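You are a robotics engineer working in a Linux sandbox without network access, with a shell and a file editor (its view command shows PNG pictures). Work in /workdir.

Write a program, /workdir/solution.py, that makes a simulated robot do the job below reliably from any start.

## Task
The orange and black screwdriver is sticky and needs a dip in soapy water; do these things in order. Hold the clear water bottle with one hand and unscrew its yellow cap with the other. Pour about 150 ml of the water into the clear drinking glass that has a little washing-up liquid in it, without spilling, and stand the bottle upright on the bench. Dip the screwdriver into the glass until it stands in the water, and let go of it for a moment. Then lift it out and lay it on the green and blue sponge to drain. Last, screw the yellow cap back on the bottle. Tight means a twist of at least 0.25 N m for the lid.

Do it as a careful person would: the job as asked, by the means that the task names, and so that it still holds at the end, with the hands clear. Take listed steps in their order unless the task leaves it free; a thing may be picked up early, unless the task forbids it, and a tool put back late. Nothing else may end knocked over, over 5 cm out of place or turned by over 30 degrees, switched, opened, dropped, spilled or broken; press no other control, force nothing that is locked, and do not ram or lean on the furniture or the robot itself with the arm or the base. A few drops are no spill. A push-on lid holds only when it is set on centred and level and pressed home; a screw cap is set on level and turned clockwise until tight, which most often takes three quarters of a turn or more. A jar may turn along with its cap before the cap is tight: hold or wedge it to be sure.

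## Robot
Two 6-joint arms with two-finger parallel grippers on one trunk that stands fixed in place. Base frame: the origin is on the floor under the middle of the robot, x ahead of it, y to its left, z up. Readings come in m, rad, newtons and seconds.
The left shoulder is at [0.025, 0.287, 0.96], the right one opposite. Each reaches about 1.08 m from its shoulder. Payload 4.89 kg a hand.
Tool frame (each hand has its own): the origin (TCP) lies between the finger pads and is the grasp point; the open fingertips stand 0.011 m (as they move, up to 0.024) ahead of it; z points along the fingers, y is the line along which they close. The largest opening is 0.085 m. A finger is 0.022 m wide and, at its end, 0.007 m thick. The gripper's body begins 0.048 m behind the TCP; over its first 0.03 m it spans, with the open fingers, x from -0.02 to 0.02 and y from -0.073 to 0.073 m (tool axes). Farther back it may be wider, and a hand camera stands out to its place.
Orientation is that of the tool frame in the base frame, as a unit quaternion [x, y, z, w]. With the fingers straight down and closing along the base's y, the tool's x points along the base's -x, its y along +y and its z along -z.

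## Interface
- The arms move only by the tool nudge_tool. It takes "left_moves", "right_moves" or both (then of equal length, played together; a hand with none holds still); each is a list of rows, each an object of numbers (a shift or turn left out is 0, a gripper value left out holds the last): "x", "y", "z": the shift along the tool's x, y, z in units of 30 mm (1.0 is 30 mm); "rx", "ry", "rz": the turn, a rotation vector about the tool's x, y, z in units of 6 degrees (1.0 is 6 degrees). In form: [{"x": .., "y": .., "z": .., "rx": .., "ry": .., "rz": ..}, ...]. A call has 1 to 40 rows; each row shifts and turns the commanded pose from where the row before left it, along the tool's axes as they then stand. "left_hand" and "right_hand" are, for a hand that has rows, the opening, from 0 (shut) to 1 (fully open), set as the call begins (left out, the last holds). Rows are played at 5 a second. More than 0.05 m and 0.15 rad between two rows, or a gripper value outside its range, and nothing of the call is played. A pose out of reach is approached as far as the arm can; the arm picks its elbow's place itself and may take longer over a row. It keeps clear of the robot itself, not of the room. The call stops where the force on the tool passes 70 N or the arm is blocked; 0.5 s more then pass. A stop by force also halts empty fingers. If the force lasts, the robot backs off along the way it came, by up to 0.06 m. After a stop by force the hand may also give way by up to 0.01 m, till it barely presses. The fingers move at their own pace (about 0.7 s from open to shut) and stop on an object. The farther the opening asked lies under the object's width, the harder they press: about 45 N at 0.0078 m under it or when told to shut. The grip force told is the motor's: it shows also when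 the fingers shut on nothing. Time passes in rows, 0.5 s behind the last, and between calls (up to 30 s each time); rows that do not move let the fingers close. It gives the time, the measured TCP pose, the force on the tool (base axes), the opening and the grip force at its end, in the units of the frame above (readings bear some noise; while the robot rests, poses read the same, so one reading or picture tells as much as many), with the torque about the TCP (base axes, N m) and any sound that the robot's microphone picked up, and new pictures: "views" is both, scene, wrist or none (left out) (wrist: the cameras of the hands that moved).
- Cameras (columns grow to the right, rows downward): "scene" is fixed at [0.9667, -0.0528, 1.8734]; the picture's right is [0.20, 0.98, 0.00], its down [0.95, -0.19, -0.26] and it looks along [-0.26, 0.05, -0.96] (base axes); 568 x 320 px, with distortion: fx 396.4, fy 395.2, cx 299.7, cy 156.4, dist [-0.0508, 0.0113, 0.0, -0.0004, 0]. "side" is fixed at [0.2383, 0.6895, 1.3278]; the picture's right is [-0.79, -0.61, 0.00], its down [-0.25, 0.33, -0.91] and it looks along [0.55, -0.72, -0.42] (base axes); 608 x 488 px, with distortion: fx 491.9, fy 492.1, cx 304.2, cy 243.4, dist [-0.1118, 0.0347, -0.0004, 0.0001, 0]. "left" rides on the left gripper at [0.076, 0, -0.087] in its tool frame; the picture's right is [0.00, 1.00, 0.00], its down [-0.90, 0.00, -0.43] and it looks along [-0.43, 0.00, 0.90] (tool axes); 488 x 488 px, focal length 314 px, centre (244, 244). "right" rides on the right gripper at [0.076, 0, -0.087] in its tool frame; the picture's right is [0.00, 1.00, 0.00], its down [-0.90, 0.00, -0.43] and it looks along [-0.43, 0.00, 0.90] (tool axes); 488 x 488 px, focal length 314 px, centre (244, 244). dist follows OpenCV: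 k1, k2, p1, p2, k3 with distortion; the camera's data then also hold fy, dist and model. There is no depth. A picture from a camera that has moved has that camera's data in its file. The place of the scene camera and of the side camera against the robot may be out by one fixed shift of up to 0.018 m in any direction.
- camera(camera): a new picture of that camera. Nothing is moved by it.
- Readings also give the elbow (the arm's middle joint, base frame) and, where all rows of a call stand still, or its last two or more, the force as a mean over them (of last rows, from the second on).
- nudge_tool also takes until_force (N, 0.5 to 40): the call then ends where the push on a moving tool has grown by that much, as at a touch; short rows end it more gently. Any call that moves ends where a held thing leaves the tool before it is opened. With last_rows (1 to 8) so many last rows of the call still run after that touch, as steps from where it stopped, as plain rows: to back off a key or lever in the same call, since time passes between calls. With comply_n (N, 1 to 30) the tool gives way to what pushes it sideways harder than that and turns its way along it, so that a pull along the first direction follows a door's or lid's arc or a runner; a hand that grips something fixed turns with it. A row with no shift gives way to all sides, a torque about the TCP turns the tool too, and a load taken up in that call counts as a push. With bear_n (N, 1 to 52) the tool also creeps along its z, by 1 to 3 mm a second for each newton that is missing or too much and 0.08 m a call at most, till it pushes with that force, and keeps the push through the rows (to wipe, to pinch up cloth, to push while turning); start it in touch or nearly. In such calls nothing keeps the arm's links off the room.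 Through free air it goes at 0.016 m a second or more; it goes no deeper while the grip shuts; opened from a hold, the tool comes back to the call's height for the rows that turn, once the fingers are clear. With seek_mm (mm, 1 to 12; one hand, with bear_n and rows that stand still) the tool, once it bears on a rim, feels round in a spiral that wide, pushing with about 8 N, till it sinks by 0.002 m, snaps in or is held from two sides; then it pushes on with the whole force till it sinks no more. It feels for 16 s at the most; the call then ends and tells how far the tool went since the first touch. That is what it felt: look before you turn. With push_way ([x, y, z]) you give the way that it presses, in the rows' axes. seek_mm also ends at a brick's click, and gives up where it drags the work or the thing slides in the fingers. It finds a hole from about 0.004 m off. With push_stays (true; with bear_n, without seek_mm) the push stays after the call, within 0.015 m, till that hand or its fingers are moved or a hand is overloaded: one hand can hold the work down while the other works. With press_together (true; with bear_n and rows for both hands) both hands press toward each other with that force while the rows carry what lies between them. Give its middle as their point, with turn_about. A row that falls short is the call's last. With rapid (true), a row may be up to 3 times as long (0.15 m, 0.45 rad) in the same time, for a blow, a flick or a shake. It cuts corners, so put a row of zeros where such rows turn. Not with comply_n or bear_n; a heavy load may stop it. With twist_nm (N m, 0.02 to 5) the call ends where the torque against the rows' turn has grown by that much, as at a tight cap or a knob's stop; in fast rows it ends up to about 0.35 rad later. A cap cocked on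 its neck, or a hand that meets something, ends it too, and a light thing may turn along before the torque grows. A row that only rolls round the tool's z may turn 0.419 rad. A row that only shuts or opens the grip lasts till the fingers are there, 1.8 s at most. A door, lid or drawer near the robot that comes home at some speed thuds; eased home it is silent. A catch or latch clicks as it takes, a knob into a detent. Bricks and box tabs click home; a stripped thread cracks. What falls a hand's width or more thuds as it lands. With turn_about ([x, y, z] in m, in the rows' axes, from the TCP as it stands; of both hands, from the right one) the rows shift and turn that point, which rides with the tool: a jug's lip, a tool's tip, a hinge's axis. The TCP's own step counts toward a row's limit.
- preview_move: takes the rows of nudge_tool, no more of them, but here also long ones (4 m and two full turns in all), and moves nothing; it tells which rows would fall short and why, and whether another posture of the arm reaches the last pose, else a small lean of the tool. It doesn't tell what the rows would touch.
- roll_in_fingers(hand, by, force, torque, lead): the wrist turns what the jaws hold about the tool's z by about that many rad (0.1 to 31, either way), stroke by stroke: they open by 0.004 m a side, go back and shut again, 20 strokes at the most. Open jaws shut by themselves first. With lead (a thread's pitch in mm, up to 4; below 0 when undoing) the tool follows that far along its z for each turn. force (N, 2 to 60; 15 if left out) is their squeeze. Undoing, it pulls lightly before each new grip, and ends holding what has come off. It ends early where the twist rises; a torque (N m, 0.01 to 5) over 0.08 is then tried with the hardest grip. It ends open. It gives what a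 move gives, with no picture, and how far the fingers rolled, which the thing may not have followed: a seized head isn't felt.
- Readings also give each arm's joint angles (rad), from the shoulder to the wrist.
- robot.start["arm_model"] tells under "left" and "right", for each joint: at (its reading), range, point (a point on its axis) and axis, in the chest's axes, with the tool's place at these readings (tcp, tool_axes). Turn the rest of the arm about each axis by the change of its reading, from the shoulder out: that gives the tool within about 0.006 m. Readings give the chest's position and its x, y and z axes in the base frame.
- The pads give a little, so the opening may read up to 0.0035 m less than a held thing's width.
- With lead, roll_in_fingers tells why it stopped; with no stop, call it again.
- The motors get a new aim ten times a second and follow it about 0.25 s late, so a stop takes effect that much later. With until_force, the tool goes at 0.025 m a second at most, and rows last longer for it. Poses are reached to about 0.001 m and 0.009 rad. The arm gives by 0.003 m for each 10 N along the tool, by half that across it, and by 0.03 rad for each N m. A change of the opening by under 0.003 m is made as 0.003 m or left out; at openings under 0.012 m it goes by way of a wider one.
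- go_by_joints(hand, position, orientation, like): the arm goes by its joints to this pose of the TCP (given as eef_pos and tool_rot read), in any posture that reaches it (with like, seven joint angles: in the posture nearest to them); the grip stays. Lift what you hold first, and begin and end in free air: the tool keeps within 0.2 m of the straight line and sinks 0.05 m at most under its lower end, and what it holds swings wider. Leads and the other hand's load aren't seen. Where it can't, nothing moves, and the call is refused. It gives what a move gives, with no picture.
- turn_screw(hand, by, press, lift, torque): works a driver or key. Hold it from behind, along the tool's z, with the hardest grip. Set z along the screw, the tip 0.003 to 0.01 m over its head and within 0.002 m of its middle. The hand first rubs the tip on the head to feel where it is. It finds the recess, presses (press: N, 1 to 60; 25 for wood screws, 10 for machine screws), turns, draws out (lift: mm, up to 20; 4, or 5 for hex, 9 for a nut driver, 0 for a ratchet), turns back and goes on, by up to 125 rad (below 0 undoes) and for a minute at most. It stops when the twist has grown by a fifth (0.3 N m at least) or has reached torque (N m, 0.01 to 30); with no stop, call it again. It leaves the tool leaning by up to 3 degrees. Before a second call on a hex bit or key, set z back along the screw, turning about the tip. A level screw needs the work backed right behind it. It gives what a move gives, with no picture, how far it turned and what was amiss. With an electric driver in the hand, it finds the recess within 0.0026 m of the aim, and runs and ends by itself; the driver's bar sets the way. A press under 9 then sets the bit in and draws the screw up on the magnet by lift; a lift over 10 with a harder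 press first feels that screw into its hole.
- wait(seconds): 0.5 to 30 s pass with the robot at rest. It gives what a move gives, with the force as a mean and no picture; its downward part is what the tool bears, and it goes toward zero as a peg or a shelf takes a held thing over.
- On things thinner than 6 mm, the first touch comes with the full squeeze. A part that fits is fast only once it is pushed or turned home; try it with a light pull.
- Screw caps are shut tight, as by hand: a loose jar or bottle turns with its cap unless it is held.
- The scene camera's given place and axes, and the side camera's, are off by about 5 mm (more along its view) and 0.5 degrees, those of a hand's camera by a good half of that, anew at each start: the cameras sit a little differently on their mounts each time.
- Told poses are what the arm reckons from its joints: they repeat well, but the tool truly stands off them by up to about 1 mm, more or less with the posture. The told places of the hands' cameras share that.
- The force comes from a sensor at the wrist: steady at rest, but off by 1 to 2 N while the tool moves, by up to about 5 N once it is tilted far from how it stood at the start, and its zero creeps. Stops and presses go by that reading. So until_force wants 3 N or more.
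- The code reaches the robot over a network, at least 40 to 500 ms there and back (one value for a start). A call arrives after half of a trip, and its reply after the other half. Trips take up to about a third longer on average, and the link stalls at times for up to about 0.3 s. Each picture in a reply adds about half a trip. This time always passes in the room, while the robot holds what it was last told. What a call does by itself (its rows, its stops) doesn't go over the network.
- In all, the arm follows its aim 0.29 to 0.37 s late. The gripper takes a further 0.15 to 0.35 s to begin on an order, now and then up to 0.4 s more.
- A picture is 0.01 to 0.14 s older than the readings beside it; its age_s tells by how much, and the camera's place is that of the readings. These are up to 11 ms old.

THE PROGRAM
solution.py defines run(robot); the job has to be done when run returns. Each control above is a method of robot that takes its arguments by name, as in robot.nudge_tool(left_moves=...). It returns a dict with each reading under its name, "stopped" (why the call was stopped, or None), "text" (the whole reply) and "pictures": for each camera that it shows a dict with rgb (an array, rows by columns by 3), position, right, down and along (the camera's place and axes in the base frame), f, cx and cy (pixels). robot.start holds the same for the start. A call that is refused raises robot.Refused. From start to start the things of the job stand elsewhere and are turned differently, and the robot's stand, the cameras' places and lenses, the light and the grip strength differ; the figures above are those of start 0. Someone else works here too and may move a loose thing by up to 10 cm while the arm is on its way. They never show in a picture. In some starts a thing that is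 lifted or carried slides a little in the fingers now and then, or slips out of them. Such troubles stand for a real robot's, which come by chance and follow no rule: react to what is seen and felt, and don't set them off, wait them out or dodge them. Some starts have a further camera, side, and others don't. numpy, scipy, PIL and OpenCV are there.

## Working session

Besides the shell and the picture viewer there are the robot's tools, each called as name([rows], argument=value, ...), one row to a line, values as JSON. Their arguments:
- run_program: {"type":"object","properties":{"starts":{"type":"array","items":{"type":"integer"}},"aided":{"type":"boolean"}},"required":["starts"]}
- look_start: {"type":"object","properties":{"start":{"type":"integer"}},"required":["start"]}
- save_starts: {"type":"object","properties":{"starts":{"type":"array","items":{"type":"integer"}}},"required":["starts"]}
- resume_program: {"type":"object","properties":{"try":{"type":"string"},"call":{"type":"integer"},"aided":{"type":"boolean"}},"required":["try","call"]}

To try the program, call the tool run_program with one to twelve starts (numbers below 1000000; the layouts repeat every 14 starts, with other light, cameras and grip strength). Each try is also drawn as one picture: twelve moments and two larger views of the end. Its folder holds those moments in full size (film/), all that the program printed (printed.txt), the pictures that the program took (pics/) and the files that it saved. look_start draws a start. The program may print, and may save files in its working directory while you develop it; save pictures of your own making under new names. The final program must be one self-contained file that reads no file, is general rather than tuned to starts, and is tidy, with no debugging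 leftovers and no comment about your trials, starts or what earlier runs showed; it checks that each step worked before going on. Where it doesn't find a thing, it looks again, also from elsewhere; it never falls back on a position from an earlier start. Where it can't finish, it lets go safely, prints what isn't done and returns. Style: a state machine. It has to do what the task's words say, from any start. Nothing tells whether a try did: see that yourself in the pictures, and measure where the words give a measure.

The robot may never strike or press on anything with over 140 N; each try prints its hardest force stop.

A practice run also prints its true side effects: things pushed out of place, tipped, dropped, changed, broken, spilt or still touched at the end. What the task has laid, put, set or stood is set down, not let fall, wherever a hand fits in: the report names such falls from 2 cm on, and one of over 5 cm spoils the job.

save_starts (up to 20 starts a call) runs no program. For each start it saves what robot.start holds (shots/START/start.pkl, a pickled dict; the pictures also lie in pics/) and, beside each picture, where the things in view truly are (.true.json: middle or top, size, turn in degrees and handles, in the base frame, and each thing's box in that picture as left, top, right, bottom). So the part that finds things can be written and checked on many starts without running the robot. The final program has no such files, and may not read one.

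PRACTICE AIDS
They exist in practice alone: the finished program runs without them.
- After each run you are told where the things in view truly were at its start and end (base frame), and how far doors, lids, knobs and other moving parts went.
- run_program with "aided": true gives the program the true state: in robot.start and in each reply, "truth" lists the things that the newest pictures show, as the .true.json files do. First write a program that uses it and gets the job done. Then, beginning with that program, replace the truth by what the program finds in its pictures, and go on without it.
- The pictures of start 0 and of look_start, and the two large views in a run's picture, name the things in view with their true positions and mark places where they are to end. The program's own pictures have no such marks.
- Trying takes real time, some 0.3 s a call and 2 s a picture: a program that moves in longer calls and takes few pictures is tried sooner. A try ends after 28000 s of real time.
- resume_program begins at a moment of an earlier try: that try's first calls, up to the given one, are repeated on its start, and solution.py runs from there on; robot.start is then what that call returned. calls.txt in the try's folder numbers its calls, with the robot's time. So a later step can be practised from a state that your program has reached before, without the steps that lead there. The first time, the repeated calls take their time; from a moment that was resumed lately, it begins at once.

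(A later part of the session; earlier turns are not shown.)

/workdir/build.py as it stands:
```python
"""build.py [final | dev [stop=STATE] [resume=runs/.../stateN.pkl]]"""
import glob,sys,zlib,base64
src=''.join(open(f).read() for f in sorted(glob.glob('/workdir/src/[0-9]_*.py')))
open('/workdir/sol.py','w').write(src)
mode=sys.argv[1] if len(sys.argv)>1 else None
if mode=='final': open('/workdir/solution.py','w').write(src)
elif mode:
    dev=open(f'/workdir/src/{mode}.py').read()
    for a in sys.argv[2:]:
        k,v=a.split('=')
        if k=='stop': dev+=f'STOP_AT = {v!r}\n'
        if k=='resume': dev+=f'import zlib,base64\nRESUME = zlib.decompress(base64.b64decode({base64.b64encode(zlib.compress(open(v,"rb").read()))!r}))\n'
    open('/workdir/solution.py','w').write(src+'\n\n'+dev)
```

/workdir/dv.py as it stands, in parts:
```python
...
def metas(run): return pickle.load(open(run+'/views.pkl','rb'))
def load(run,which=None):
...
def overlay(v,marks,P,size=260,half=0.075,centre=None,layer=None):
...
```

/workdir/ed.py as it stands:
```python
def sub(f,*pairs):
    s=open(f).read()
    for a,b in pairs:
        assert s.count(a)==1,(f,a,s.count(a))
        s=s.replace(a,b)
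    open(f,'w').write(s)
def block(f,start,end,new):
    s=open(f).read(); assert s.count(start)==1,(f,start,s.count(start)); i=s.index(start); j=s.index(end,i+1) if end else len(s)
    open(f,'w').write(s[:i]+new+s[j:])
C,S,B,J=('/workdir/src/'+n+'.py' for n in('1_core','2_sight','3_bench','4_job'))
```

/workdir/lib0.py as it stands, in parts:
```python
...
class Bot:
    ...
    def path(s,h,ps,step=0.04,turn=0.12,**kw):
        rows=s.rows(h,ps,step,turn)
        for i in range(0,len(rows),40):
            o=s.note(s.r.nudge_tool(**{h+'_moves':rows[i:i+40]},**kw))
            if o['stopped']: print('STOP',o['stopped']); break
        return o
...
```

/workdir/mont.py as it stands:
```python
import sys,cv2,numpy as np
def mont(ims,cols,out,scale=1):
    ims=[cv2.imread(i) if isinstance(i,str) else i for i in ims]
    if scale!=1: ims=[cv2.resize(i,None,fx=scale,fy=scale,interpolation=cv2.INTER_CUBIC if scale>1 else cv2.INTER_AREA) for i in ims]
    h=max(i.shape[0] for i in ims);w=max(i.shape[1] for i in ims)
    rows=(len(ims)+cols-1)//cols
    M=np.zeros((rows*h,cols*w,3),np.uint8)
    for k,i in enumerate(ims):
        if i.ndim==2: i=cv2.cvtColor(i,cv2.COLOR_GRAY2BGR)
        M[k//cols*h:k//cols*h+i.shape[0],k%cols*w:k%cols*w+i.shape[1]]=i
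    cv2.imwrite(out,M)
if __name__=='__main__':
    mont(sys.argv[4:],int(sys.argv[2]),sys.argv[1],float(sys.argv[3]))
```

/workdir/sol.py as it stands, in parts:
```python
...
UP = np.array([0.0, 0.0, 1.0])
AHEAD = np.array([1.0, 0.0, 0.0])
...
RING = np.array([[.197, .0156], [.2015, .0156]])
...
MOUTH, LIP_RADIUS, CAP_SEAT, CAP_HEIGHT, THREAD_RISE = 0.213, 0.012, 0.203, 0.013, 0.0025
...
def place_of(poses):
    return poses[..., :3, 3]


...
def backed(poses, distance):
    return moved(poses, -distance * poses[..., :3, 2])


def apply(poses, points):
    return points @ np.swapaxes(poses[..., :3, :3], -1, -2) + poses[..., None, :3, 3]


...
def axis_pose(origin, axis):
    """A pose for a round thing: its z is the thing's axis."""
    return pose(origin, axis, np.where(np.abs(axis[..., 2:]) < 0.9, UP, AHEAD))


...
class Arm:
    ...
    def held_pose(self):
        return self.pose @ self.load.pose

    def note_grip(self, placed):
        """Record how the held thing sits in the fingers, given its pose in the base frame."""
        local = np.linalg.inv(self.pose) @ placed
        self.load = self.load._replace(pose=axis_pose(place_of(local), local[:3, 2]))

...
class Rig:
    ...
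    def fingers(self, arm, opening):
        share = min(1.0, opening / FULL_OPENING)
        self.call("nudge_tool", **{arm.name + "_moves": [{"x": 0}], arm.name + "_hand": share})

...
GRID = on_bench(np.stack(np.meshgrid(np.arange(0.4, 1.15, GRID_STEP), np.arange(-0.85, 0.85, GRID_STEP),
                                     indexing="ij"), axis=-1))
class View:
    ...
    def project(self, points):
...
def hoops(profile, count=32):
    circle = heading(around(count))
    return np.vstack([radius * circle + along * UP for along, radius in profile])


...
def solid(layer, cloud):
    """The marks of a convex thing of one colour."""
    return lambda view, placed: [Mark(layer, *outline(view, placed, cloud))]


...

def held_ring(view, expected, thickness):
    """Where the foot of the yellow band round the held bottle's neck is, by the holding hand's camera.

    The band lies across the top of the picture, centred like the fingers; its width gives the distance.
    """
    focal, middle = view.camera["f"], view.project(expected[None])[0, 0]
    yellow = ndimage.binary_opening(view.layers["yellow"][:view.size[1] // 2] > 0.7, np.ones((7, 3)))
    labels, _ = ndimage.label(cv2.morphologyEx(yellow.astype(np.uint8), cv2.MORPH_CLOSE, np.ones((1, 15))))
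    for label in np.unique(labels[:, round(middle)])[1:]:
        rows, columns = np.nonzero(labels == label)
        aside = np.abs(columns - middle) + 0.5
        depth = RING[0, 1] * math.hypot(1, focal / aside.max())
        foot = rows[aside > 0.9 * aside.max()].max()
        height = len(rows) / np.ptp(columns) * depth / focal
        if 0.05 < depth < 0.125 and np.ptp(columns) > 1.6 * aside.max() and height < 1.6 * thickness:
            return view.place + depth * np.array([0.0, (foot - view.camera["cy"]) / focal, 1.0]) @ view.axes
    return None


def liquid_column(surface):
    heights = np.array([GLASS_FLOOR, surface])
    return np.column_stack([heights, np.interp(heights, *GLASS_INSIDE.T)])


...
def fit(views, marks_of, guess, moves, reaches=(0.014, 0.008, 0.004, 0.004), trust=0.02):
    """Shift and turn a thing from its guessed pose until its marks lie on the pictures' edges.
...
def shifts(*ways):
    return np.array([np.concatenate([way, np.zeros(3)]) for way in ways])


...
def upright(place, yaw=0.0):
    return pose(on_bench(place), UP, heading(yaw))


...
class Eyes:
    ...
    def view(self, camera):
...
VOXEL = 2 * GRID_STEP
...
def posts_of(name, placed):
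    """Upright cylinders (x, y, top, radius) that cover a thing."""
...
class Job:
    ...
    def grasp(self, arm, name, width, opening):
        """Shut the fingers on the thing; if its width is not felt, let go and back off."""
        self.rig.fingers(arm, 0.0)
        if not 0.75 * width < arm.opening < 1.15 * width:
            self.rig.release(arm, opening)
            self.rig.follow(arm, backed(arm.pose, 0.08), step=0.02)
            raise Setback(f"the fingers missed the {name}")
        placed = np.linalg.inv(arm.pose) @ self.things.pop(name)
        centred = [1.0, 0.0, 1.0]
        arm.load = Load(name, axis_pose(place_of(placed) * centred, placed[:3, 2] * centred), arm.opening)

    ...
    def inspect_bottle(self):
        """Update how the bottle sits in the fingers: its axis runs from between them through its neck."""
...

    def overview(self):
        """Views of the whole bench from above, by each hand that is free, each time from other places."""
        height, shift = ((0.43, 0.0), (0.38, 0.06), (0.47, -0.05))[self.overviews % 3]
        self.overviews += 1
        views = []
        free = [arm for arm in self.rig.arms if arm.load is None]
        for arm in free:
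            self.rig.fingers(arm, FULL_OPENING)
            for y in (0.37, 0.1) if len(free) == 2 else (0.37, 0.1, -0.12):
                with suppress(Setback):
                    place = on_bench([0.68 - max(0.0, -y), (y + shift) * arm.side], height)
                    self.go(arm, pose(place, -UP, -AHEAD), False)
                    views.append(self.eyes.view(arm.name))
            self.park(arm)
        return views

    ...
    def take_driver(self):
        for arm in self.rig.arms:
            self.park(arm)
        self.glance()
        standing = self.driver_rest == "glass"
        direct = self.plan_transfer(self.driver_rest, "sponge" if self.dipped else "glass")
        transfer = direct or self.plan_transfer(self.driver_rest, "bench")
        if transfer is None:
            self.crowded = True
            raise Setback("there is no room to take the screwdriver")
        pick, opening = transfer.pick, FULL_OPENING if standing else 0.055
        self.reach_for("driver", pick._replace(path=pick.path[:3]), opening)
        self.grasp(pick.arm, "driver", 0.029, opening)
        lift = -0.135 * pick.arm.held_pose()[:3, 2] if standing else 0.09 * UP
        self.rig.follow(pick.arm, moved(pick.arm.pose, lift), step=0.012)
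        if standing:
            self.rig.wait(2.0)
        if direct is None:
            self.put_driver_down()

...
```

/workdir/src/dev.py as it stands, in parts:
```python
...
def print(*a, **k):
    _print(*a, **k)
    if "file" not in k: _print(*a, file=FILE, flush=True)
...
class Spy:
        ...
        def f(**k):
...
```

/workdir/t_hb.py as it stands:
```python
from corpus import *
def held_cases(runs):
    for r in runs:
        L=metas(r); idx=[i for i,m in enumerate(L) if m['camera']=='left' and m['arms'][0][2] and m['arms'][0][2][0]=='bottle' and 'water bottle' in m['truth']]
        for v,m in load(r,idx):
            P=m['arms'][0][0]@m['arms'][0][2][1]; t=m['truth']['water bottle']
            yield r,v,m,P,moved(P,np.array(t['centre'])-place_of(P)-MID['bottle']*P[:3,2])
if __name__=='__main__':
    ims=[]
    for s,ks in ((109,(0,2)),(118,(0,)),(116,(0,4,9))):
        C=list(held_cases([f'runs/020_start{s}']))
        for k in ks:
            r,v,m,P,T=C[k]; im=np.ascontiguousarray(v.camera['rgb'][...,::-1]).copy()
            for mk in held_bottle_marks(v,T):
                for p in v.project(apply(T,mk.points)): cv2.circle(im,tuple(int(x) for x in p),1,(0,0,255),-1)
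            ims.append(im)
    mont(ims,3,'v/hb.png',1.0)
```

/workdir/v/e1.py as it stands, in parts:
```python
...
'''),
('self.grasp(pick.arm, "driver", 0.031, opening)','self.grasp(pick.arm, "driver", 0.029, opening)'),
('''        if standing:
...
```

```bash
cd /workdir && python3 - <<'E'
from dv import *
L=load('runs/025_start149',[15,17,18,20,22,24])
ims=[v.camera['rgb'][:260,:,::-1].copy() for v,m in L]
ys=[(v.layers['yellow'][:260]*255).astype(np.uint8) for v,m in L]
mont(ims[:3]+ys[:3]+ims[3:]+ys[3:],3,'v/a.png',0.9)
E
cat t_hb6.py
```

```text
from t_hb import *
C=list(held_cases(['runs/021_start120']))
ims=[]
for r,v,m,P,T in C:
    if m['i'] in (14,17,27,42):
        rgb=np.ascontiguousarray(v.camera['rgb'][:160,140:360,::-1]); ims.append(rgb)
        ims.append((v.layers['yellow'][:160,140:360]*255).astype(np.uint8))
        yellow = ndimage.binary_opening(v.layers["yellow"][:v.size[1] // 2] > 0.7, np.ones((7, 3)))
        ims.append((yellow[:160,140:360]*255).astype(np.uint8))
mont(ims,3,'v/hb.png',1.6)
```

View /workdir/v/a.png

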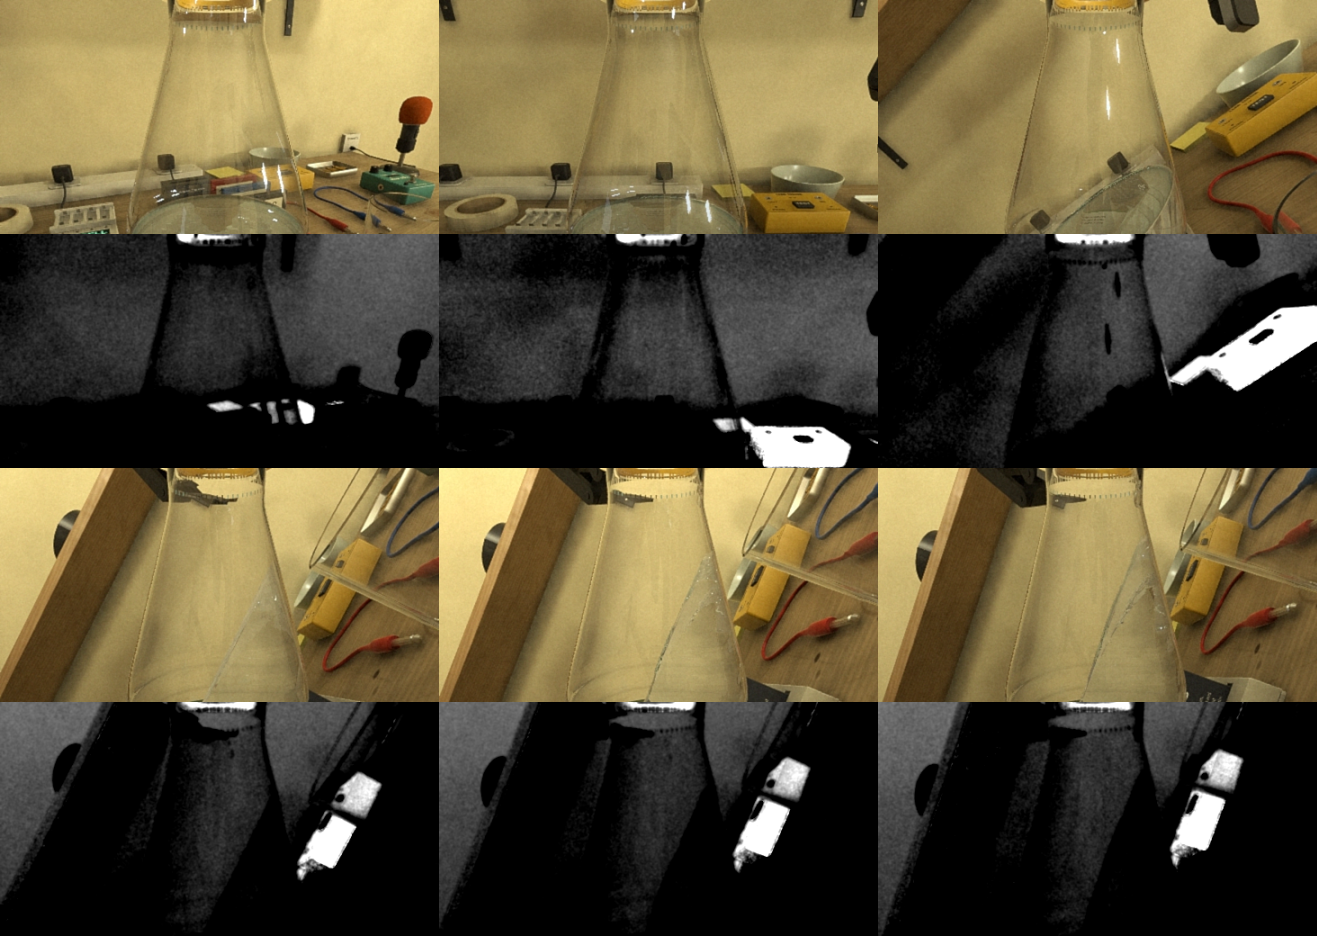

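```bash
cd /workdir && cat t_hb.py | head -30; cat slides.py; ls -d runs/0{17,18,19,2}* | wc -l; grep "inspect bottle moved" runs/02*/log.txt | cut -c6-170
```

```text
from corpus import *
def held_cases(runs):
    for r in runs:
        L=metas(r); idx=[i for i,m in enumerate(L) if m['camera']=='left' and m['arms'][0][2] and m['arms'][0][2][0]=='bottle' and 'water bottle' in m['truth']]
        for v,m in load(r,idx):
            P=m['arms'][0][0]@m['arms'][0][2][1]; t=m['truth']['water bottle']
            yield r,v,m,P,moved(P,np.array(t['centre'])-place_of(P)-MID['bottle']*P[:3,2])
if __name__=='__main__':
    ims=[]
    for s,ks in ((109,(0,2)),(118,(0,)),(116,(0,4,9))):
        C=list(held_cases([f'runs/020_start{s}']))
        for k in ks:
            r,v,m,P,T=C[k]; im=np.ascontiguousarray(v.camera['rgb'][...,::-1]).copy()
            for mk in held_bottle_marks(v,T):
                for p in v.project(apply(T,mk.points)): cv2.circle(im,tuple(int(x) for x in p),1,(0,0,255),-1)
            ims.append(im)
    mont(ims,3,'v/hb.png',1.0)
from corpus import *
for r in sys.argv[1:]:
    prev={}; 
    for i,m in enumerate(metas(r)):
        for k,(P,o,l) in enumerate(m['arms']):
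            if not l: prev.pop(k,None); continue
            t=m['truth'].get(KEY[l[0]])
            if not t: continue
            c=apply(np.linalg.inv(P),np.array([t['centre']]))[0]*1000
            if k in prev and prev[k][0]==l[0] and length(c-prev[k][1])>3.5: print(r[-8:],i,m['state'],l[0],(c-prev[k][1]).round(0),'gravity',(-P[2,:3]).round(1))
            if k not in prev and l[0]!='bottle':
                d=c-(place_of(l[1])+MID[l[0]]*l[1][:3,2])*1000
                if length(d)>(7 if l[0]=='driver' else 3.5): print(r[-8:],i,m['state'],l[0],'first',d.round(0))
            prev[k]=(l[0],c)
53
025_start149/log.txt:   inspect bottle moved [-32.5 -12.8  17.5] deg 23.7 before err [-0.4  0.2 -0.3] tilt 37 after err [ 9.9 -7.  10.2] tilt 37
```

```bash
cd /workdir && python3 - <<'E'
from dv import *
ims=[]
for st in (140,141,142,143,144,145,146,147,149,150,134,148):
    r=f'runs/025_start{st}'; M=metas(r); idx=[i for i,m in enumerate(M) if m['state']=='POUR' and m['camera']=='right']
    (v,m),=load(r,[idx[1]]); ims.append(v.camera['rgb'][...,::-1].copy())
mont(ims,4,'v/a.png',0.72)
E
```

```text
(no output)
```

View /workdir/v/a.png

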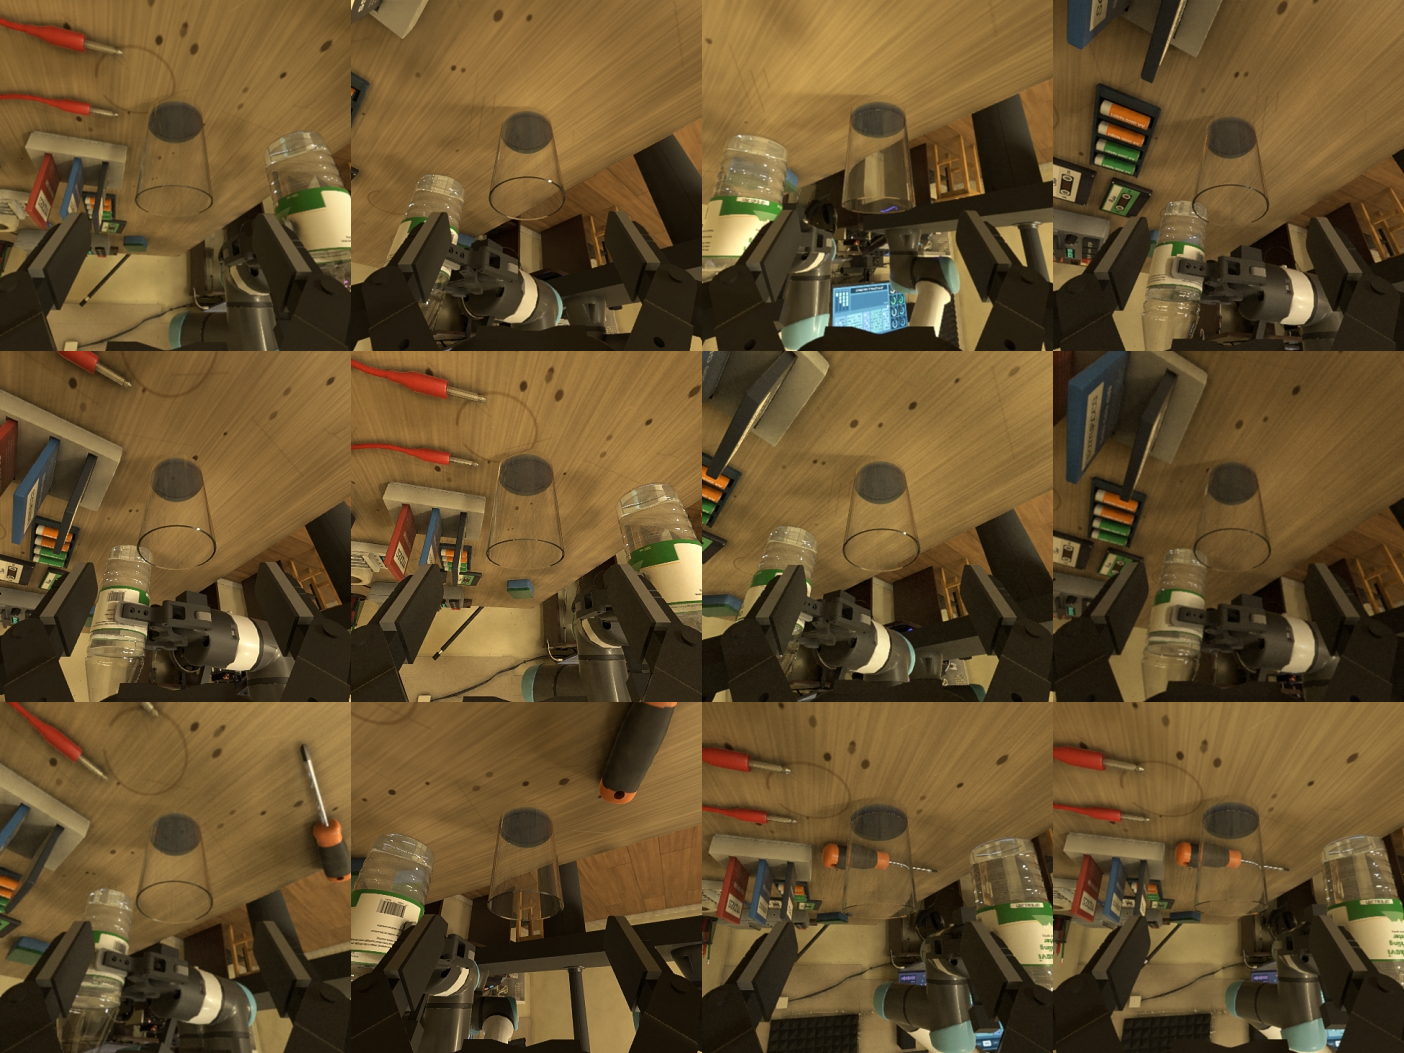

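```bash
cd /workdir && python3 - <<'E'
from dv import *
ims=[]
for st in (140,141,142,149):
    r=f'runs/025_start{st}'; M=metas(r); idx=[i for i,m in enumerate(M) if m['state']=='POUR' and m['camera']=='right']
    for v,m in load(r,[idx[2],idx[3],idx[min(7,len(idx)-1)]]): ims.append(v.camera['rgb'][100:,44:444,::-1].copy())
mont(ims,6,'v/a.png',0.6)
E
python3 slides.py runs/01[789]* runs/02[01345]* 2>/dev/null | grep bottle
```

```text
(no output)
```

View /workdir/v/a.png

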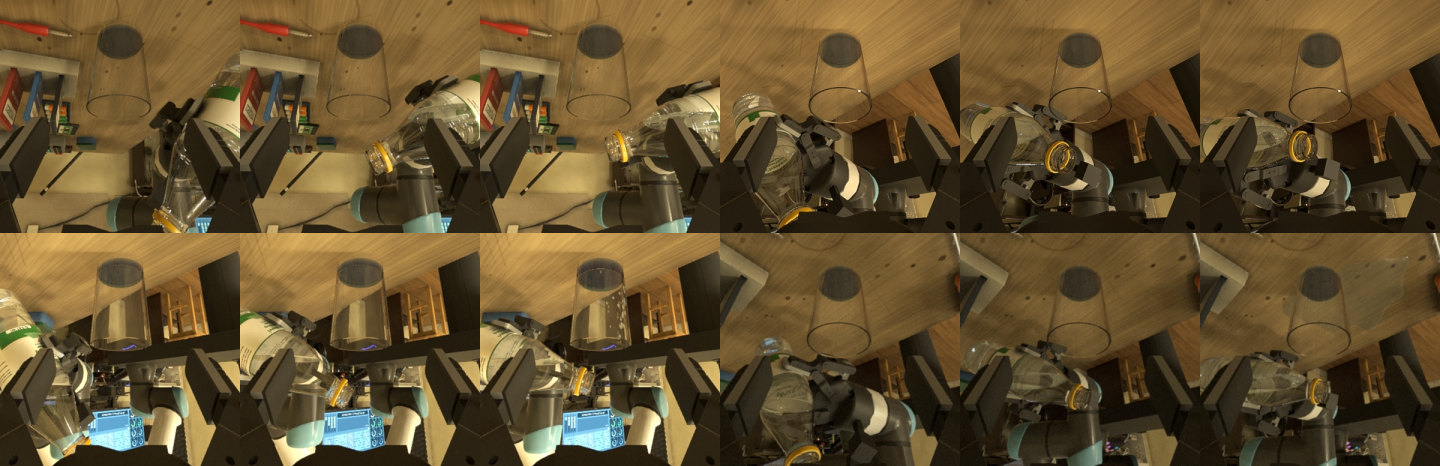

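```bash
cd /workdir && R=$(for r in runs/0*; do [ -f $r/views.pkl ] && echo $r; done | grep -E "runs/0(1[4-9]|2)"); echo $R | wc -w; for r in $R; do python3 slides.py $r 2>/dev/null; done | cut -c1-110; python3 - <<'E'
from dv import *
for st in (140,149):
    M=metas(f'runs/025_start{st}'); m=[m for m in M if m['camera']=='left' and m['state']=='POUR'][3]; print(m['cam']['f'],m['cam']['cy'],m['truth']['water bottle'])
E
```

```text
49
start109 13 POUR bottle [-26.  -0.   1.] gravity [-1.  0. -0.]
start109 27 POUR bottle [-2. -0. -3.] gravity [-0.2  1.   0. ]
start109 61 SCREW_ON cap [-0. -0. -4.] gravity [-0. -0.  1.]
start119 56 DRAIN driver first [ 6. -2. -5.]
start120 13 POUR bottle [-16.   0.  -3.] gravity [-1.  0. -0.]
start120 15 POUR bottle [-5. -1.  0.] gravity [-0.8 -0.6  0. ]
start120 27 POUR bottle [-7.  1. -3.] gravity [-0.2 -1.   0. ]
start120 37 POUR bottle [ 0.  0. -4.] gravity [-0.2 -1.   0. ]
start120 42 STAND_BOTTLE bottle [ 3. -1. -4.] gravity [-1.  0.  0.]
start127 59 TAKE_CAP bottle [-1.  0.  9.] gravity [-1.  0.  0.]
start128 57 DRAIN driver first [ 0.  3. 10.]
start129 55 DRAIN driver first [  8.  -2. -15.]
start109 30 POUR bottle [-4.  1. -4.] gravity [-0.2  1.   0. ]
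start120 28 POUR bottle [-4. -0. -3.] gravity [-0.3 -1.  -0. ]
start120 55 DRAIN driver first [ 0. -2.  7.]
start130 70 SCREW_ON cap first [ 1.  0. -4.]
start132 55 DRAIN driver first [ 5. -2. -6.]
start133 46 STAND_BOTTLE bottle [-5. -1. -2.] gravity [-1. -0. -0.]
start136 67 SCREW_ON cap [ 0. -1. -4.] gravity [ 0. -0.  1.]
start144 63 DRAIN driver first [32. -4. 10.]
start145 79 SCREW_ON cap [ 0. -0. -4.] gravity [-0.  0.  1.]
313.5 244.0 {'name': 'water bottle', 'centre': [0.769, -0.244, 0.866], 'size': [0.064, 0.064, 0.213], 'yaw': 102.0, 'tilt': 62, 'foot_top_z': [0.785, 0.948]}
313.5 244.0 {'name': 'water bottle', 'centre': [0.786, -0.086, 0.86], 'size': [0.064, 0.064, 0.213], 'yaw': -173.0, 'tilt': 64, 'foot_top_z': [0.774, 0.946]}
```

```bash
cd /workdir && sed -n 60,110p src/dev.py | cut -c1-220; python3 - <<'E'
from corpus import *
for r in ('020_start109','020_start120','021_start120','021_start109','023_start109','023_start120','023_start133'):
    try: M=metas('runs/'+r)
    except Exception: continue
    out=[]
    for i,m in enumerate(M):
        P,o,l=m['arms'][0]
        t=m['truth'].get('water bottle')
        if l and l[0]=='bottle' and t and m['camera']=='left':
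            c=apply(np.linalg.inv(P),np.array([t['centre']]))[0]*1000
            s=f"{c[0]:.0f},{c[2]:.0f}|{t['tilt']}/{math.degrees(math.acos(min(1,P[2,0]))):.0f}"
            out.append(f'{i}:'+s)
    print(r,' '.join(out))
E
```

```text
def locate(views, guesses, marks, moves, last=None):
    P = _locate(views, guesses, marks, moves, last)
    if P is not None: log("   locate q", [round(float(fit([v], marks, P, moves).quality), 2) for v in views])
    return P
_spot = Job.spot
def spot(self, name, views):
    b = self.things[name]; P = _spot(self, name, views)
    log("   spot", name, place_of(P), "moved", np.round(place_of(P - b) * 1000, 1), error(name, P))
    return P
Job.spot = spot
_neck = Job.sight_neck
def sight_neck(self):
    P = _neck(self); log("   neck", error("bottle", P)); return P
Job.sight_neck = sight_neck
_inspect = Job.inspect
def inspect(self, arm, views=()):
    b = arm.held_pose(); ok = _inspect(self, arm, views); P = arm.held_pose()
    log("   inspect", arm.load.name, ok, "moved", np.round(place_of(P - b) * 1000, 1), "deg", round(float(strides(np.stack([b, P]))[1][0] / DEG), 1), "before", error(arm.load.name, b), "after", error(arm.load.name, P))
    return ok
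Job.inspect = inspect
_bottle = Job.inspect_bottle
def inspect_bottle(self):
    b = self.holder.held_pose(); _bottle(self); P = self.holder.held_pose()
    if length(place_of(P - b)) > 1e-6: log("   inspect bottle moved", np.round(place_of(P - b) * 1000, 1), "deg", round(float(strides(np.stack([b, P]))[1][0] / DEG), 1), "before", error("bottle", b), "after", error("bott
Job.inspect_bottle = inspect_bottle
_level = water_level
def water_level(*a):
    h = _level(*a); log(f"   level {h:.4f} ml {glass_volume(h):.0f} tilt {math.acos(min(1, JOB[0].holder.held_pose()[2, 2])) / DEG:.1f}"); return h
_next = Job.next_state
class Stop(Exception): pass
def run(robot):
    job = Job(Spy(robot)); JOB.append(job)
    for st in State:
        if hasattr(job, st.value):
            def wrap(f=getattr(job, st.value), st=st):
                if st.name == STOP_AT: raise Stop
                try: f()
                finally:
                    pickle.dump(dict(n=NCALL[0], job={k: v for k, v in job.__dict__.items() if k in ("missing","driver_rest","surface","capped","opened","poured","stood","dipped","jammed","turned","crowded","overviews","
                                     room=None if job.bench.room is None else job.bench.room.astype(np.float16), tints=job.eyes.tints, mounts=job.eyes.mounts, loads=[a.load and tuple(a.load) for a in job.rig.arms]), open
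                    log(f" after {st.name} #{NCALL[0]} cpu {time.process_time():.0f}", {n: place_of(P)[:2].round(3).tolist() for n, P in job.things.items()})
            setattr(job, st.value, wrap)
    if RESUME:
        s = pickle.loads(RESUME); job.__dict__.update(s["job"]); job.things.update(s["things"]); job.bench.edge = s["edge"]; job.bench.room = s["room"].astype(float)
        job.eyes.tints, job.eyes.mounts = s["tints"], s["mounts"]
        for a, l in zip(job.rig.arms, s["loads"]): a.load = l and Load(*l)
        NCALL[0] = s["n"]
    try: job.run()
    except Stop: pass
    except Exception: print(traceback.format_exc())
RESUME = None
020_start109 14:-13,6|1/0 16:-12,6|36/38 18:-12,6|60/62 20:-12,7|66/67 22:-12,6|68/70 24:-13,6|71/72 26:-12,6|72/74 28:-15,3|76/76 30:-15,3|77/77 32:-15,3|78/78 34:-15,2|79/79 36:-15,3|78/79 38:-14,3|79/79 40:-14,3|1/0
021_start120 14:-5,-4|6/0 15:-10,-3|38/37 17:-10,-3|62/62 19:-10,-3|67/67 21:-10,-3|70/70 23:-10,-3|72/72 25:-9,-3|74/74 27:-16,-6|76/76 29:-15,-6|78/78 31:-16,-6|79/79 33:-16,-6|81/81 35:-16,-6|81/81 37:-16,-10|82/81 39:-16,-10|82/81 42:-12,-16|20/2
023_start109 13:12,5|0/0 15:11,4|0/0 16:11,4|37/38 18:9,3|62/63 20:9,3|67/67 22:9,3|70/71 24:8,3|72/72 26:9,2|74/74 28:9,3|76/76 30:5,-1|77/78 32:5,-1|78/78 34:5,-0|78/78 36:5,-1|78/78 38:4,-1|79/79 41:5,-0|3/0 42:5,-1|4/0
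023_start120 13:11,0|0/0 15:12,-1|0/0 16:12,-0|37/37 18:12,0|62/62 20:12,-1|67/67 22:12,-0|70/70 24:12,0|72/73 26:9,-1|74/74 28:5,-4|75/75 30:6,-5|77/77 32:5,-5|78/78 34:5,-4|79/79 36:5,-4|79/79 38:5,-5|80/80 41:5,-5|4/0 42:5,-5|4/1
023_start133 8:11,3|0/0 9:11,3|0/0 15:11,4|0/0 17:11,3|0/0 18:11,4|37/37 20:11,4|62/62 22:12,4|67/67 24:11,4|70/70 26:11,4|72/72 28:11,3|74/74 30:11,4|76/76 32:11,4|77/77 34:11,3|79/79 36:11,3|81/81 38:11,3|81/81 40:11,4|82/81 42:11,3|81/81 45:11,3|0/0 46:6,1|2/1
```

```bash
cd /workdir && for r in runs/02[35]*; do echo -n "${r:14} "; grep "   level" $r/log.txt | awk '{printf "%d:%d ", $6+8, $4}'; echo; done
```

```text
109 45:0 70:0 74:0 78:0 79:8 82:39 83:69 85:101 85:127 86:141 85:141 86:152 
120 45:0 69:0 75:0 78:0 80:0 81:22 83:66 85:97 86:121 86:130 87:144 87:147 
130 45:0 70:0 75:0 78:0 80:0 82:12 83:46 85:79 86:113 87:127 87:146 
131 45:0 69:0 75:0 78:0 80:0 82:0 83:0 85:20 86:56 88:91 89:113 91:132 90:141 91:144 91:149 
132 45:0 70:0 75:0 78:0 80:14 81:47 83:80 85:109 85:130 85:144 85:144 86:146 
133 44:0 69:0 75:0 78:0 80:0 81:0 83:8 85:41 86:76 88:112 89:124 89:141 89:149 
134 45:0 70:0 75:0 77:0 79:10 82:34 83:67 85:91 87:124 86:135 86:150 
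135 45:0 69:0 75:0 78:0 79:0 82:0 83:0 85:32 87:63 88:91 90:133 89:135 90:146 
136 45:0 69:0 75:0 78:0 80:1 81:37 83:69 85:109 85:119 86:140 86:140 86:147 
137 45:0 69:0 75:0 78:0 80:0 81:0 83:37 85:66 86:97 88:126 88:133 88:144 88:147 
138 45:0 70:0 75:0 78:0 80:0 82:0 83:0 85:44 87:70 88:100 89:133 89:136 90:140 90:149 
139 45:0 69:0 75:0 78:0 80:0 82:0 83:0 85:18 87:59 88:91 90:119 90:132 90:141 91:150 
134 45:0 70:0 75:0 78:0 80:4 81:32 83:66 85:94 86:122 86:136 87:143 86:143 87:155 
140 45:0 70:0 75:0 78:0 80:0 81:0 83:0 85:33 87:61 88:95 90:122 90:126 91:146 
141 45:0 69:0 75:0 78:0 79:0 82:0 83:0 85:27 86:61 88:97 89:116 90:136 89:144 89:146 
142 45:0 69:0 75:0 78:0 80:0 82:16 84:47 85:79 86:118 86:119 88:143 88:144 88:146 
143 45:0 70:0 75:0 78:0 80:0 82:0 84:22 85:57 87:91 88:126 87:133 88:143 88:144 88:147 
144 45:0 69:0 75:0 77:0 80:0 81:27 83:61 85:94 86:124 86:133 86:144 86:149 
145 45:0 69:0 75:0 78:0 79:11 81:47 83:75 85:104 86:130 86:135 86:143 86:152 
146 45:0 70:0 75:0 77:0 80:0 81:0 83:14 85:50 87:80 88:116 88:133 88:141 89:144 89:147 
147 45:0 70:0 75:0 78:0 80:0 81:26 83:60 85:94 86:115 86:141 86:143 87:143 87:157 
148 45:0 70:0 75:0 78:0 80:0 82:33 83:64 85:101 86:113 87:136 86:146 
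149 51:0 70:0 75:0 78:0 80:0 81:0 83:0 85:0 87:0 88:0 90:0 92:0 94:0 101:0 
150 45:0 69:0 75:0 78:0 80:0 82:0 83:0 85:29 87:54 88:88 90:115 90:138 90:138 91:147 
```

```bash
cd /workdir && export OMP_NUM_THREADS=1 && cat > t_ring.py <<'E'
from corpus import *
from multiprocessing import Pool
band=solid("yellow",hoops(RING))
def pairs(r):
    M=metas(r); out=[]
    for i,m in enumerate(M):
        l=m['arms'][0][2]
        if m['state']=='POUR' and m['camera']=='right' and l and l[0]=='bottle' and M[i-1]['camera']=='left' and (m['arms'][0][0]@l[1])[2,2]<0.7: out.append(i)
    L={m['i']:(v,m) for v,m in load(r,out+[i-1 for i in out])}
    return [(L[i-1],L[i]) for i in out]
def test(r):
    out=[]
    for (h,mh),(w,m) in pairs(r):
        T=m['arms'][0][0]; t=mh['truth'].get('water bottle') or m['truth'].get('water bottle')
        c=apply(np.linalg.inv(T),np.array([t['centre']]))[0]
        P=T@axis_pose(c*[1,0,1]-0.1065*AHEAD,AHEAD)   # true place, no swing
        across=T[:3,1]; swing=10*np.concatenate([np.cross(across,place_of(P-T)),across]); moves=np.vstack([shifts(T[:3,0]),swing])
        row=[]
        for views in ([w],[h],[w,h]):
            s=fit(views,band,P,moves); n=apply(np.linalg.inv(T)@(s.pose-P),RING[:1,:1]*UP)[0]
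            row+=[s.quality,n[0]*1000,n[2]*1000]
        out.append([int(r[5:8]),int(r[14:]),m['i'],math.degrees(math.acos(T[2,0]))]+row)
    return out
if __name__=='__main__':
    R=[r for r in sorted(glob.glob('runs/02[0135]*')) if glob.glob(r+'/views.pkl')]
    A=np.array(sum(Pool(4).map(test,R),[])); np.save('v/ring.npy',A); print(len(A))
    np.set_printoptions(precision=2)
    print(np.percentile(A[:,4:],[0,1,5,25,50,75,95,99,100],axis=0))
    print(A[np.argsort(A[:,4])[:14]])
E
time python3 t_ring.py
```

```text
570
[[  0.12 -34.49 -44.68   0.   -17.69 -10.69   0.1  -33.41 -43.76]
 [  0.5  -25.62 -38.68   0.    -3.87  -0.13   0.37 -22.74 -28.02]
 [  0.61 -13.35 -16.16   0.     0.     0.     0.48 -10.7  -15.52]
 [  0.73  -5.17 -10.4    0.     0.     0.     0.63  -4.33  -9.56]
 [  0.87  -2.5   -2.69   0.     0.     0.     0.79  -2.31  -2.8 ]
 [  0.97  -1.07  -0.11   0.     0.     0.     0.92  -0.97  -0.2 ]
 [  1.     2.54   2.62   0.43   0.     6.63   1.     2.54   2.15]
 [  1.     6.81   4.46   0.88   4.86  21.24   1.     5.92   3.68]
 [  1.    11.14  16.43   0.98  11.04  32.45   1.     9.69   6.77]]
[[ 20.   109.    17.    61.8    0.12  -7.6   -8.06   0.15   7.55   9.25   0.1    2.88 -13.16]
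 [ 20.   109.    19.    67.27   0.29  -4.18   5.21   0.58  -3.63  16.62   0.4   -1.95   3.61]
 [ 20.   109.    23.    72.17   0.35 -27.54  16.43   0.62  -3.48  16.26   0.38  -2.03   5.25]
 [ 23.   109.    19.    62.52   0.39  11.14  -6.51   0.     0.     0.     0.46  -3.32  -1.78]
 [ 20.   109.    21.    70.26   0.45 -13.62   2.02   0.67  -3.51   9.54   0.44  -0.93  -2.41]
 [ 25.   143.    21.    66.82   0.5    9.69   2.87   0.     0.     0.     0.5    9.69   2.87]
 [ 25.   147.    21.    62.23   0.5    8.84   3.43   0.     0.     0.     0.5    8.84   3.43]
 [ 25.   147.    23.    67.45   0.54  -0.45   0.14   0.     0.     0.     0.54  -0.45   0.14]
 [ 20.   109.    25.    73.84   0.54 -26.95  15.18   0.54  -3.34  14.76   0.39  -0.85   4.15]
 [ 23.   109.    21.    67.16   0.54 -11.91   1.2    0.     0.     0.     0.5   -3.61  -2.23]
 [ 25.   149.    37.    81.37   0.57 -22.63 -35.11   0.     0.     0.     0.59  -3.12  -5.64]
 [ 23.   139.    19.    61.56   0.58 -34.49 -44.68   0.     0.     0.     0.3  -33.41 -43.08]
 [ 25.   149.    31.    77.22   0.58 -24.13 -37.3    0.     0.     0.     0.64  -3.14  -5.89]
 [ 25.   143.    19.    62.23   0.59   7.77   1.77   0.     0.     0.     0.59   7.77   1.77]]
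real	0m15.646s
user	0m24.958s
sys	0m5.222s
```

```bash
cd /workdir && export OMP_NUM_THREADS=1 && cat > t_ring.py <<'E'
from t_hb import *
from multiprocessing import Pool
def bottle_slide(view, placed, thickness):
    slides = np.linspace(-0.045, 0.045, 31)
    rings = view.project(apply(backed(placed, slides[:, None]), hoops(RING[:1])))
    middle, width = rings[..., 0].mean(), np.ptp(rings[len(slides) // 2, :, 0])
    yellow = ndimage.binary_opening(view.layers["yellow"][:view.size[1] // 3] > 0.7, np.ones((5, 3)))
    labels, _ = ndimage.label(cv2.morphologyEx(yellow.astype(np.uint8), cv2.MORPH_CLOSE, np.ones((1, 15))))
    for label in np.unique(labels[:, round(middle)])[1:]:
        rows, columns = np.nonzero(labels == label)
        sides = np.array([middle - columns.min(), columns.max() - middle]) / (width / 2)
        height = len(rows) / (np.ptp(columns) + 1) * 2 * RING[0, 1] / width
        if sides.min() > 0.5 and sides.max() < 1.25 and height < 1.8 * thickness:
            return np.interp(np.percentile(rows,99), rings[..., 1].max(axis=1), slides),sides.min(),sides.max(),height/thickness,rows.min()
    return (np.nan,)*5
def test(r):
    out=[]
    for r,v,m,P,T in held_cases([r]):
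        tool=m['arms'][0][0]; c=apply(np.linalg.inv(tool),np.array([m['truth']['water bottle']['centre']]))[0]
        P=tool@axis_pose(-0.095*AHEAD+[0,0,0],AHEAD)
        th=np.ptp(RING[:,0])+m['capped']*CAP_HEIGHT
        s=bottle_slide(v,P,th); true=0.0115-c[0]
        e=apply(P,RING[:1,:1]*UP)[0]; o=held_ring(v,e,th); o=np.full(3,np.nan) if o is None else (o-e)@tool[:3,:3]
        out.append([int(r[5:8]),int(r[14:]),m['i'],m['capped'],true*1000,(s[0]-true)*1000,*s[1:],(-o[0]-true)*1000,(o[2]-c[2])*1000])
    return out
if __name__=='__main__':
    R=[r for r in sorted(glob.glob('runs/02[0135]*')) if glob.glob(r+'/views.pkl')]
    A=np.array(sum(Pool(4).map(test,R),[])); print(len(A),'none',np.isnan(A[:,5]).sum(),'old none',np.isnan(A[:,-1]).sum(), 'slid',(A[:,4]>6).sum())
    np.set_printoptions(precision=2)
    print(np.nanpercentile(A[:,4:],[0,1,5,50,95,99,100],axis=0))
    print(A[np.argsort(-np.nan_to_num(np.abs(A[:,5])))[:8]]); B=A[np.isnan(A[:,5])]; print(B[np.argsort(-B[:,4])[:8],:5])
E
time python3 t_ring.py
```

```text
816 none 785 old none 785 slid 44
[[ -2.15  -4.15   0.54   0.61   0.46   0.    -6.25 -10.07]
 [ -1.32  -3.74   0.55   0.63   0.52   4.2   -4.89 -10.05]
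 [ -0.81  -1.64   0.58   0.71   0.77  19.    -1.4   -9.81]
 [  0.38   0.93   0.78   0.85   1.    73.     0.88  -4.06]
 [  6.26   4.32   0.94   1.02   1.13  97.     1.74  30.42]
 [ 26.64   4.6    0.96   1.02   1.21  97.     2.12  55.06]
 [ 27.78   4.71   0.96   1.02   1.23  97.     2.26  55.58]]
[[ 21.   120.    29.     0.    26.82   4.71   0.94   1.02   1.02  96.     1.6  -10.  ]
 [ 21.   120.    33.     0.    27.18   4.35   0.95   1.02   0.95  96.     1.65  -9.62]
 [ 21.   120.    31.     0.    27.23   4.3    0.92   1.02   0.97  97.     1.39 -10.07]
 [ 21.   120.    35.     0.    27.34   4.19   0.96   1.02   0.98  97.     1.49  -9.42]
 [ 21.   127.    58.     0.    23.    -4.15   0.86   0.93   1.16  14.    -1.08  -3.83]
 [ 21.   120.    27.     0.    27.45   4.08   0.94   1.02   1.01  97.     1.57  -2.54]
 [ 21.   120.    14.     0.    16.1   -2.79   0.92   1.01   1.23  24.    -0.49  -4.59]
 [ 21.   120.    37.     0.    27.05   2.32   0.86   0.99   1.04  94.     0.64  -2.99]]
[[ 23.   109.    38.     0.     7.01]
 [ 23.   109.    32.     0.     6.99]
 [ 23.   120.    41.     0.     6.9 ]
 [ 23.   109.    36.     0.     6.69]
 [ 23.   109.    34.     0.     6.59]
 [ 23.   120.    42.     0.     6.57]
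 [ 23.   120.    28.     0.     6.5 ]
 [ 23.   109.    30.     0.     6.38]]
real	0m10.502s
user	0m17.288s
sys	0m2.949s
```

```bash
cd /workdir && cat > v/e3.py <<'E'
import sys; sys.path.insert(0,'/workdir')
from ed import *
block(S,'def held_ring(view','def liquid_column(','''def bottle_slide(view, placed, thickness):
    """How far the held bottle has slid down from that pose, by the holding hand's camera; 0 if none shows.

    A slide brings the yellow band round the neck into the top of the picture, centred like the fingers.
    """
    slides = np.linspace(-0.045, 0.045, 31)
    rings = view.project(apply(backed(placed, slides[:, None]), hoops(RING[:1])))
    middle, half_width = rings[..., 0].mean(), np.ptp(rings[len(slides) // 2, :, 0]) / 2
    yellow = ndimage.binary_opening(view.layers["yellow"][:view.size[1] // 3] > 0.7, np.ones((5, 3)))
    labels, _ = ndimage.label(cv2.morphologyEx(yellow.astype(np.uint8), cv2.MORPH_CLOSE, np.ones((1, 15))))
    for label in np.unique(labels[:, round(middle)])[1:]:
        rows, columns = np.nonzero(labels == label)
        sides = np.array([middle - columns.min(), columns.max() - middle]) / half_width
        height = len(rows) / (np.ptp(columns) + 1) * RING[0, 1] / half_width
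        if sides.min() > 0.5 and sides.max() < 1.25 and height < 1.8 * thickness:
            return np.interp(np.percentile(rows, 99), rings[..., 1].max(axis=1), slides)
    return 0.0


''')
block(J,'    def inspect_bottle(self):','    def overview(self):','''    def inspect_bottle(self):
        """Update how the bottle sits in the fingers, through which it may have slid."""
        arm, band = self.holder, np.ptp(RING[:, 0]) + self.capped * CAP_HEIGHT
        slide = bottle_slide(self.eyes.view(arm.name), arm.held_pose(), band)
        if abs(slide) > 0.005:
            arm.note_grip(backed(arm.held_pose(), slide))

''')
sub(J,('self.grasp(pick.arm, "driver", 0.029, opening)','self.grasp(pick.arm, "driver", 0.031, opening)'),
('if not 0.75 * width < arm.opening < 1.15 * width:','if not 0.7 * width < arm.opening < 1.2 * width:'))
E
python3 v/e3.py; python3 build.py; awk '/^DRAIN/{p=1} p' runs/025_start140/log.txt | cut -c1-200 | head -16; grep -h "hand': 0.0}" runs/02[35]*/log.txt | sed 's/.* w //' | sort | uniq -c | awk '{printf "%s:%s ",$2,$1}'; python3 - <<'E'
from dv import *
r='runs/025_start140'; M=metas(r); idx=[i for i,m in enumerate(M) if m['state']=='SEARCH']; print(idx)
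ims=[]
for v,m in load(r,idx[:2]): ims.append(overlay(v,None,upright([0.93,0.25]),500,0.2))
S=pickle.load(open(sorted(glob.glob(r+'/state*.pkl'),key=lambda f:int(f.split('state')[1][:-4]))[-1],'rb'))
R=S['room'].astype(float); im=np.full((500,500,3),255,np.uint8); px=lambda p:(int(250+(p[1]-0.25)*1250),int(250+(p[0]-0.93)*1250))
for i in range(R.shape[0]):
    for k in range(R.shape[1]):
        h=(R[i,k]<0).sum()
        if h: cv2.circle(im,px(GRID[0,0]+np.array([i,k,0])*VOXEL),6,(230-14*int(h),)*3,-1)
for n_,P in S['things'].items():
    for q in posts_of(n_,P): cv2.circle(im,px(q),int(q[3]*1250)+1,(0,100,255),1)
mont(ims+[im],3,'v/a.png',0.9)
E
```

```text
DRAIN
   #183 t=383.8 nudge_tool left {'left_moves': 31} [0.7942 0.2267 0.9641] F [-0.2  0.  -0.1] w 0.0 stopped in row 24 (left hand): the held thing left the tool; the commanded pose is now the measured o
 after DRAIN #183 cpu 14 {'glass': [0.871, -0.217], 'sponge': [0.851, 0.367], 'cap': [0.805, -0.521], 'bottle': [0.687, -0.2]}
  setback: the driver slipped out of the fingers
   #184 t=387.4 nudge_tool left {'left_moves': 14} [0.5201 0.4399 1.1699] F [-0.3  0.2  0.4] w 0.0 
SEARCH
   #185 t=389.4 nudge_tool left {'left_moves': 1, 'left_hand': 1.0} [0.5203 0.4398 1.1698] F [-0.1  0.3  0.1] w 0.0853 
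   #186 t=391.6 nudge_tool left {'left_moves': 7} [0.6795 0.4298 1.1297] F [0.6 0.2 0.7] w 0.0853 
   view 59 left
   #188 t=394.5 nudge_tool left {'left_moves': 10} [0.6786 0.1593 1.1315] F [-0.1  0.4  0.4] w 0.0853 
   view 60 left
   #190 t=397.9 nudge_tool left {'left_moves': 12} [0.5196 0.4411 1.17  ] F [0.5 0.  0. ] w 0.0853 
   #191 t=398.9 nudge_tool right {'right_moves': 1, 'right_hand': 1.0} [ 0.5195 -0.4403  1.1705] F [ 0.9 -0.6  0.2] w 0.0853 
   #192 t=401.1 nudge_tool right {'right_moves': 7} [ 0.6803 -0.43    1.1298] F [ 0.6 -0.3 -0.1] w 0.0853 
   view 61 right
   #194 t=404.0 nudge_tool right {'right_moves': 10} [ 0.6792 -0.1599  1.1297] F [ 0.7 -0.8 -0.2] w 0.0853 
0.0265:1 0.0292:1 0.0295:1 0.0296:3 0.0297:1 0.0311:1 0.0312:8 0.0313:5 0.0314:1 0.0315:2 0.0316:5 0.0317:4 0.0319:1 0.0323:2 0.0325:1 0.0328:2 0.0331:2 0.0332:6 0.0333:15 0.0334:1 0.0335:1 0.0336:7 0.0337:9 0.034:3 0.0575:2 0.0577:1 0.058:4 0.0581:3 0.0582:1 0.0583:1 0.0584:2 0.0585:3 0.0587:2 0.0588:3 0.0589:2 0.0591:3 0.0592:10 0.0593:3 0.0595:7 0.0596:5 0.0597:3 0.0598:1 0.0599:1 0.06:3 0.0601:1 0.0602:4 [59, 60, 61, 62, 63]
```

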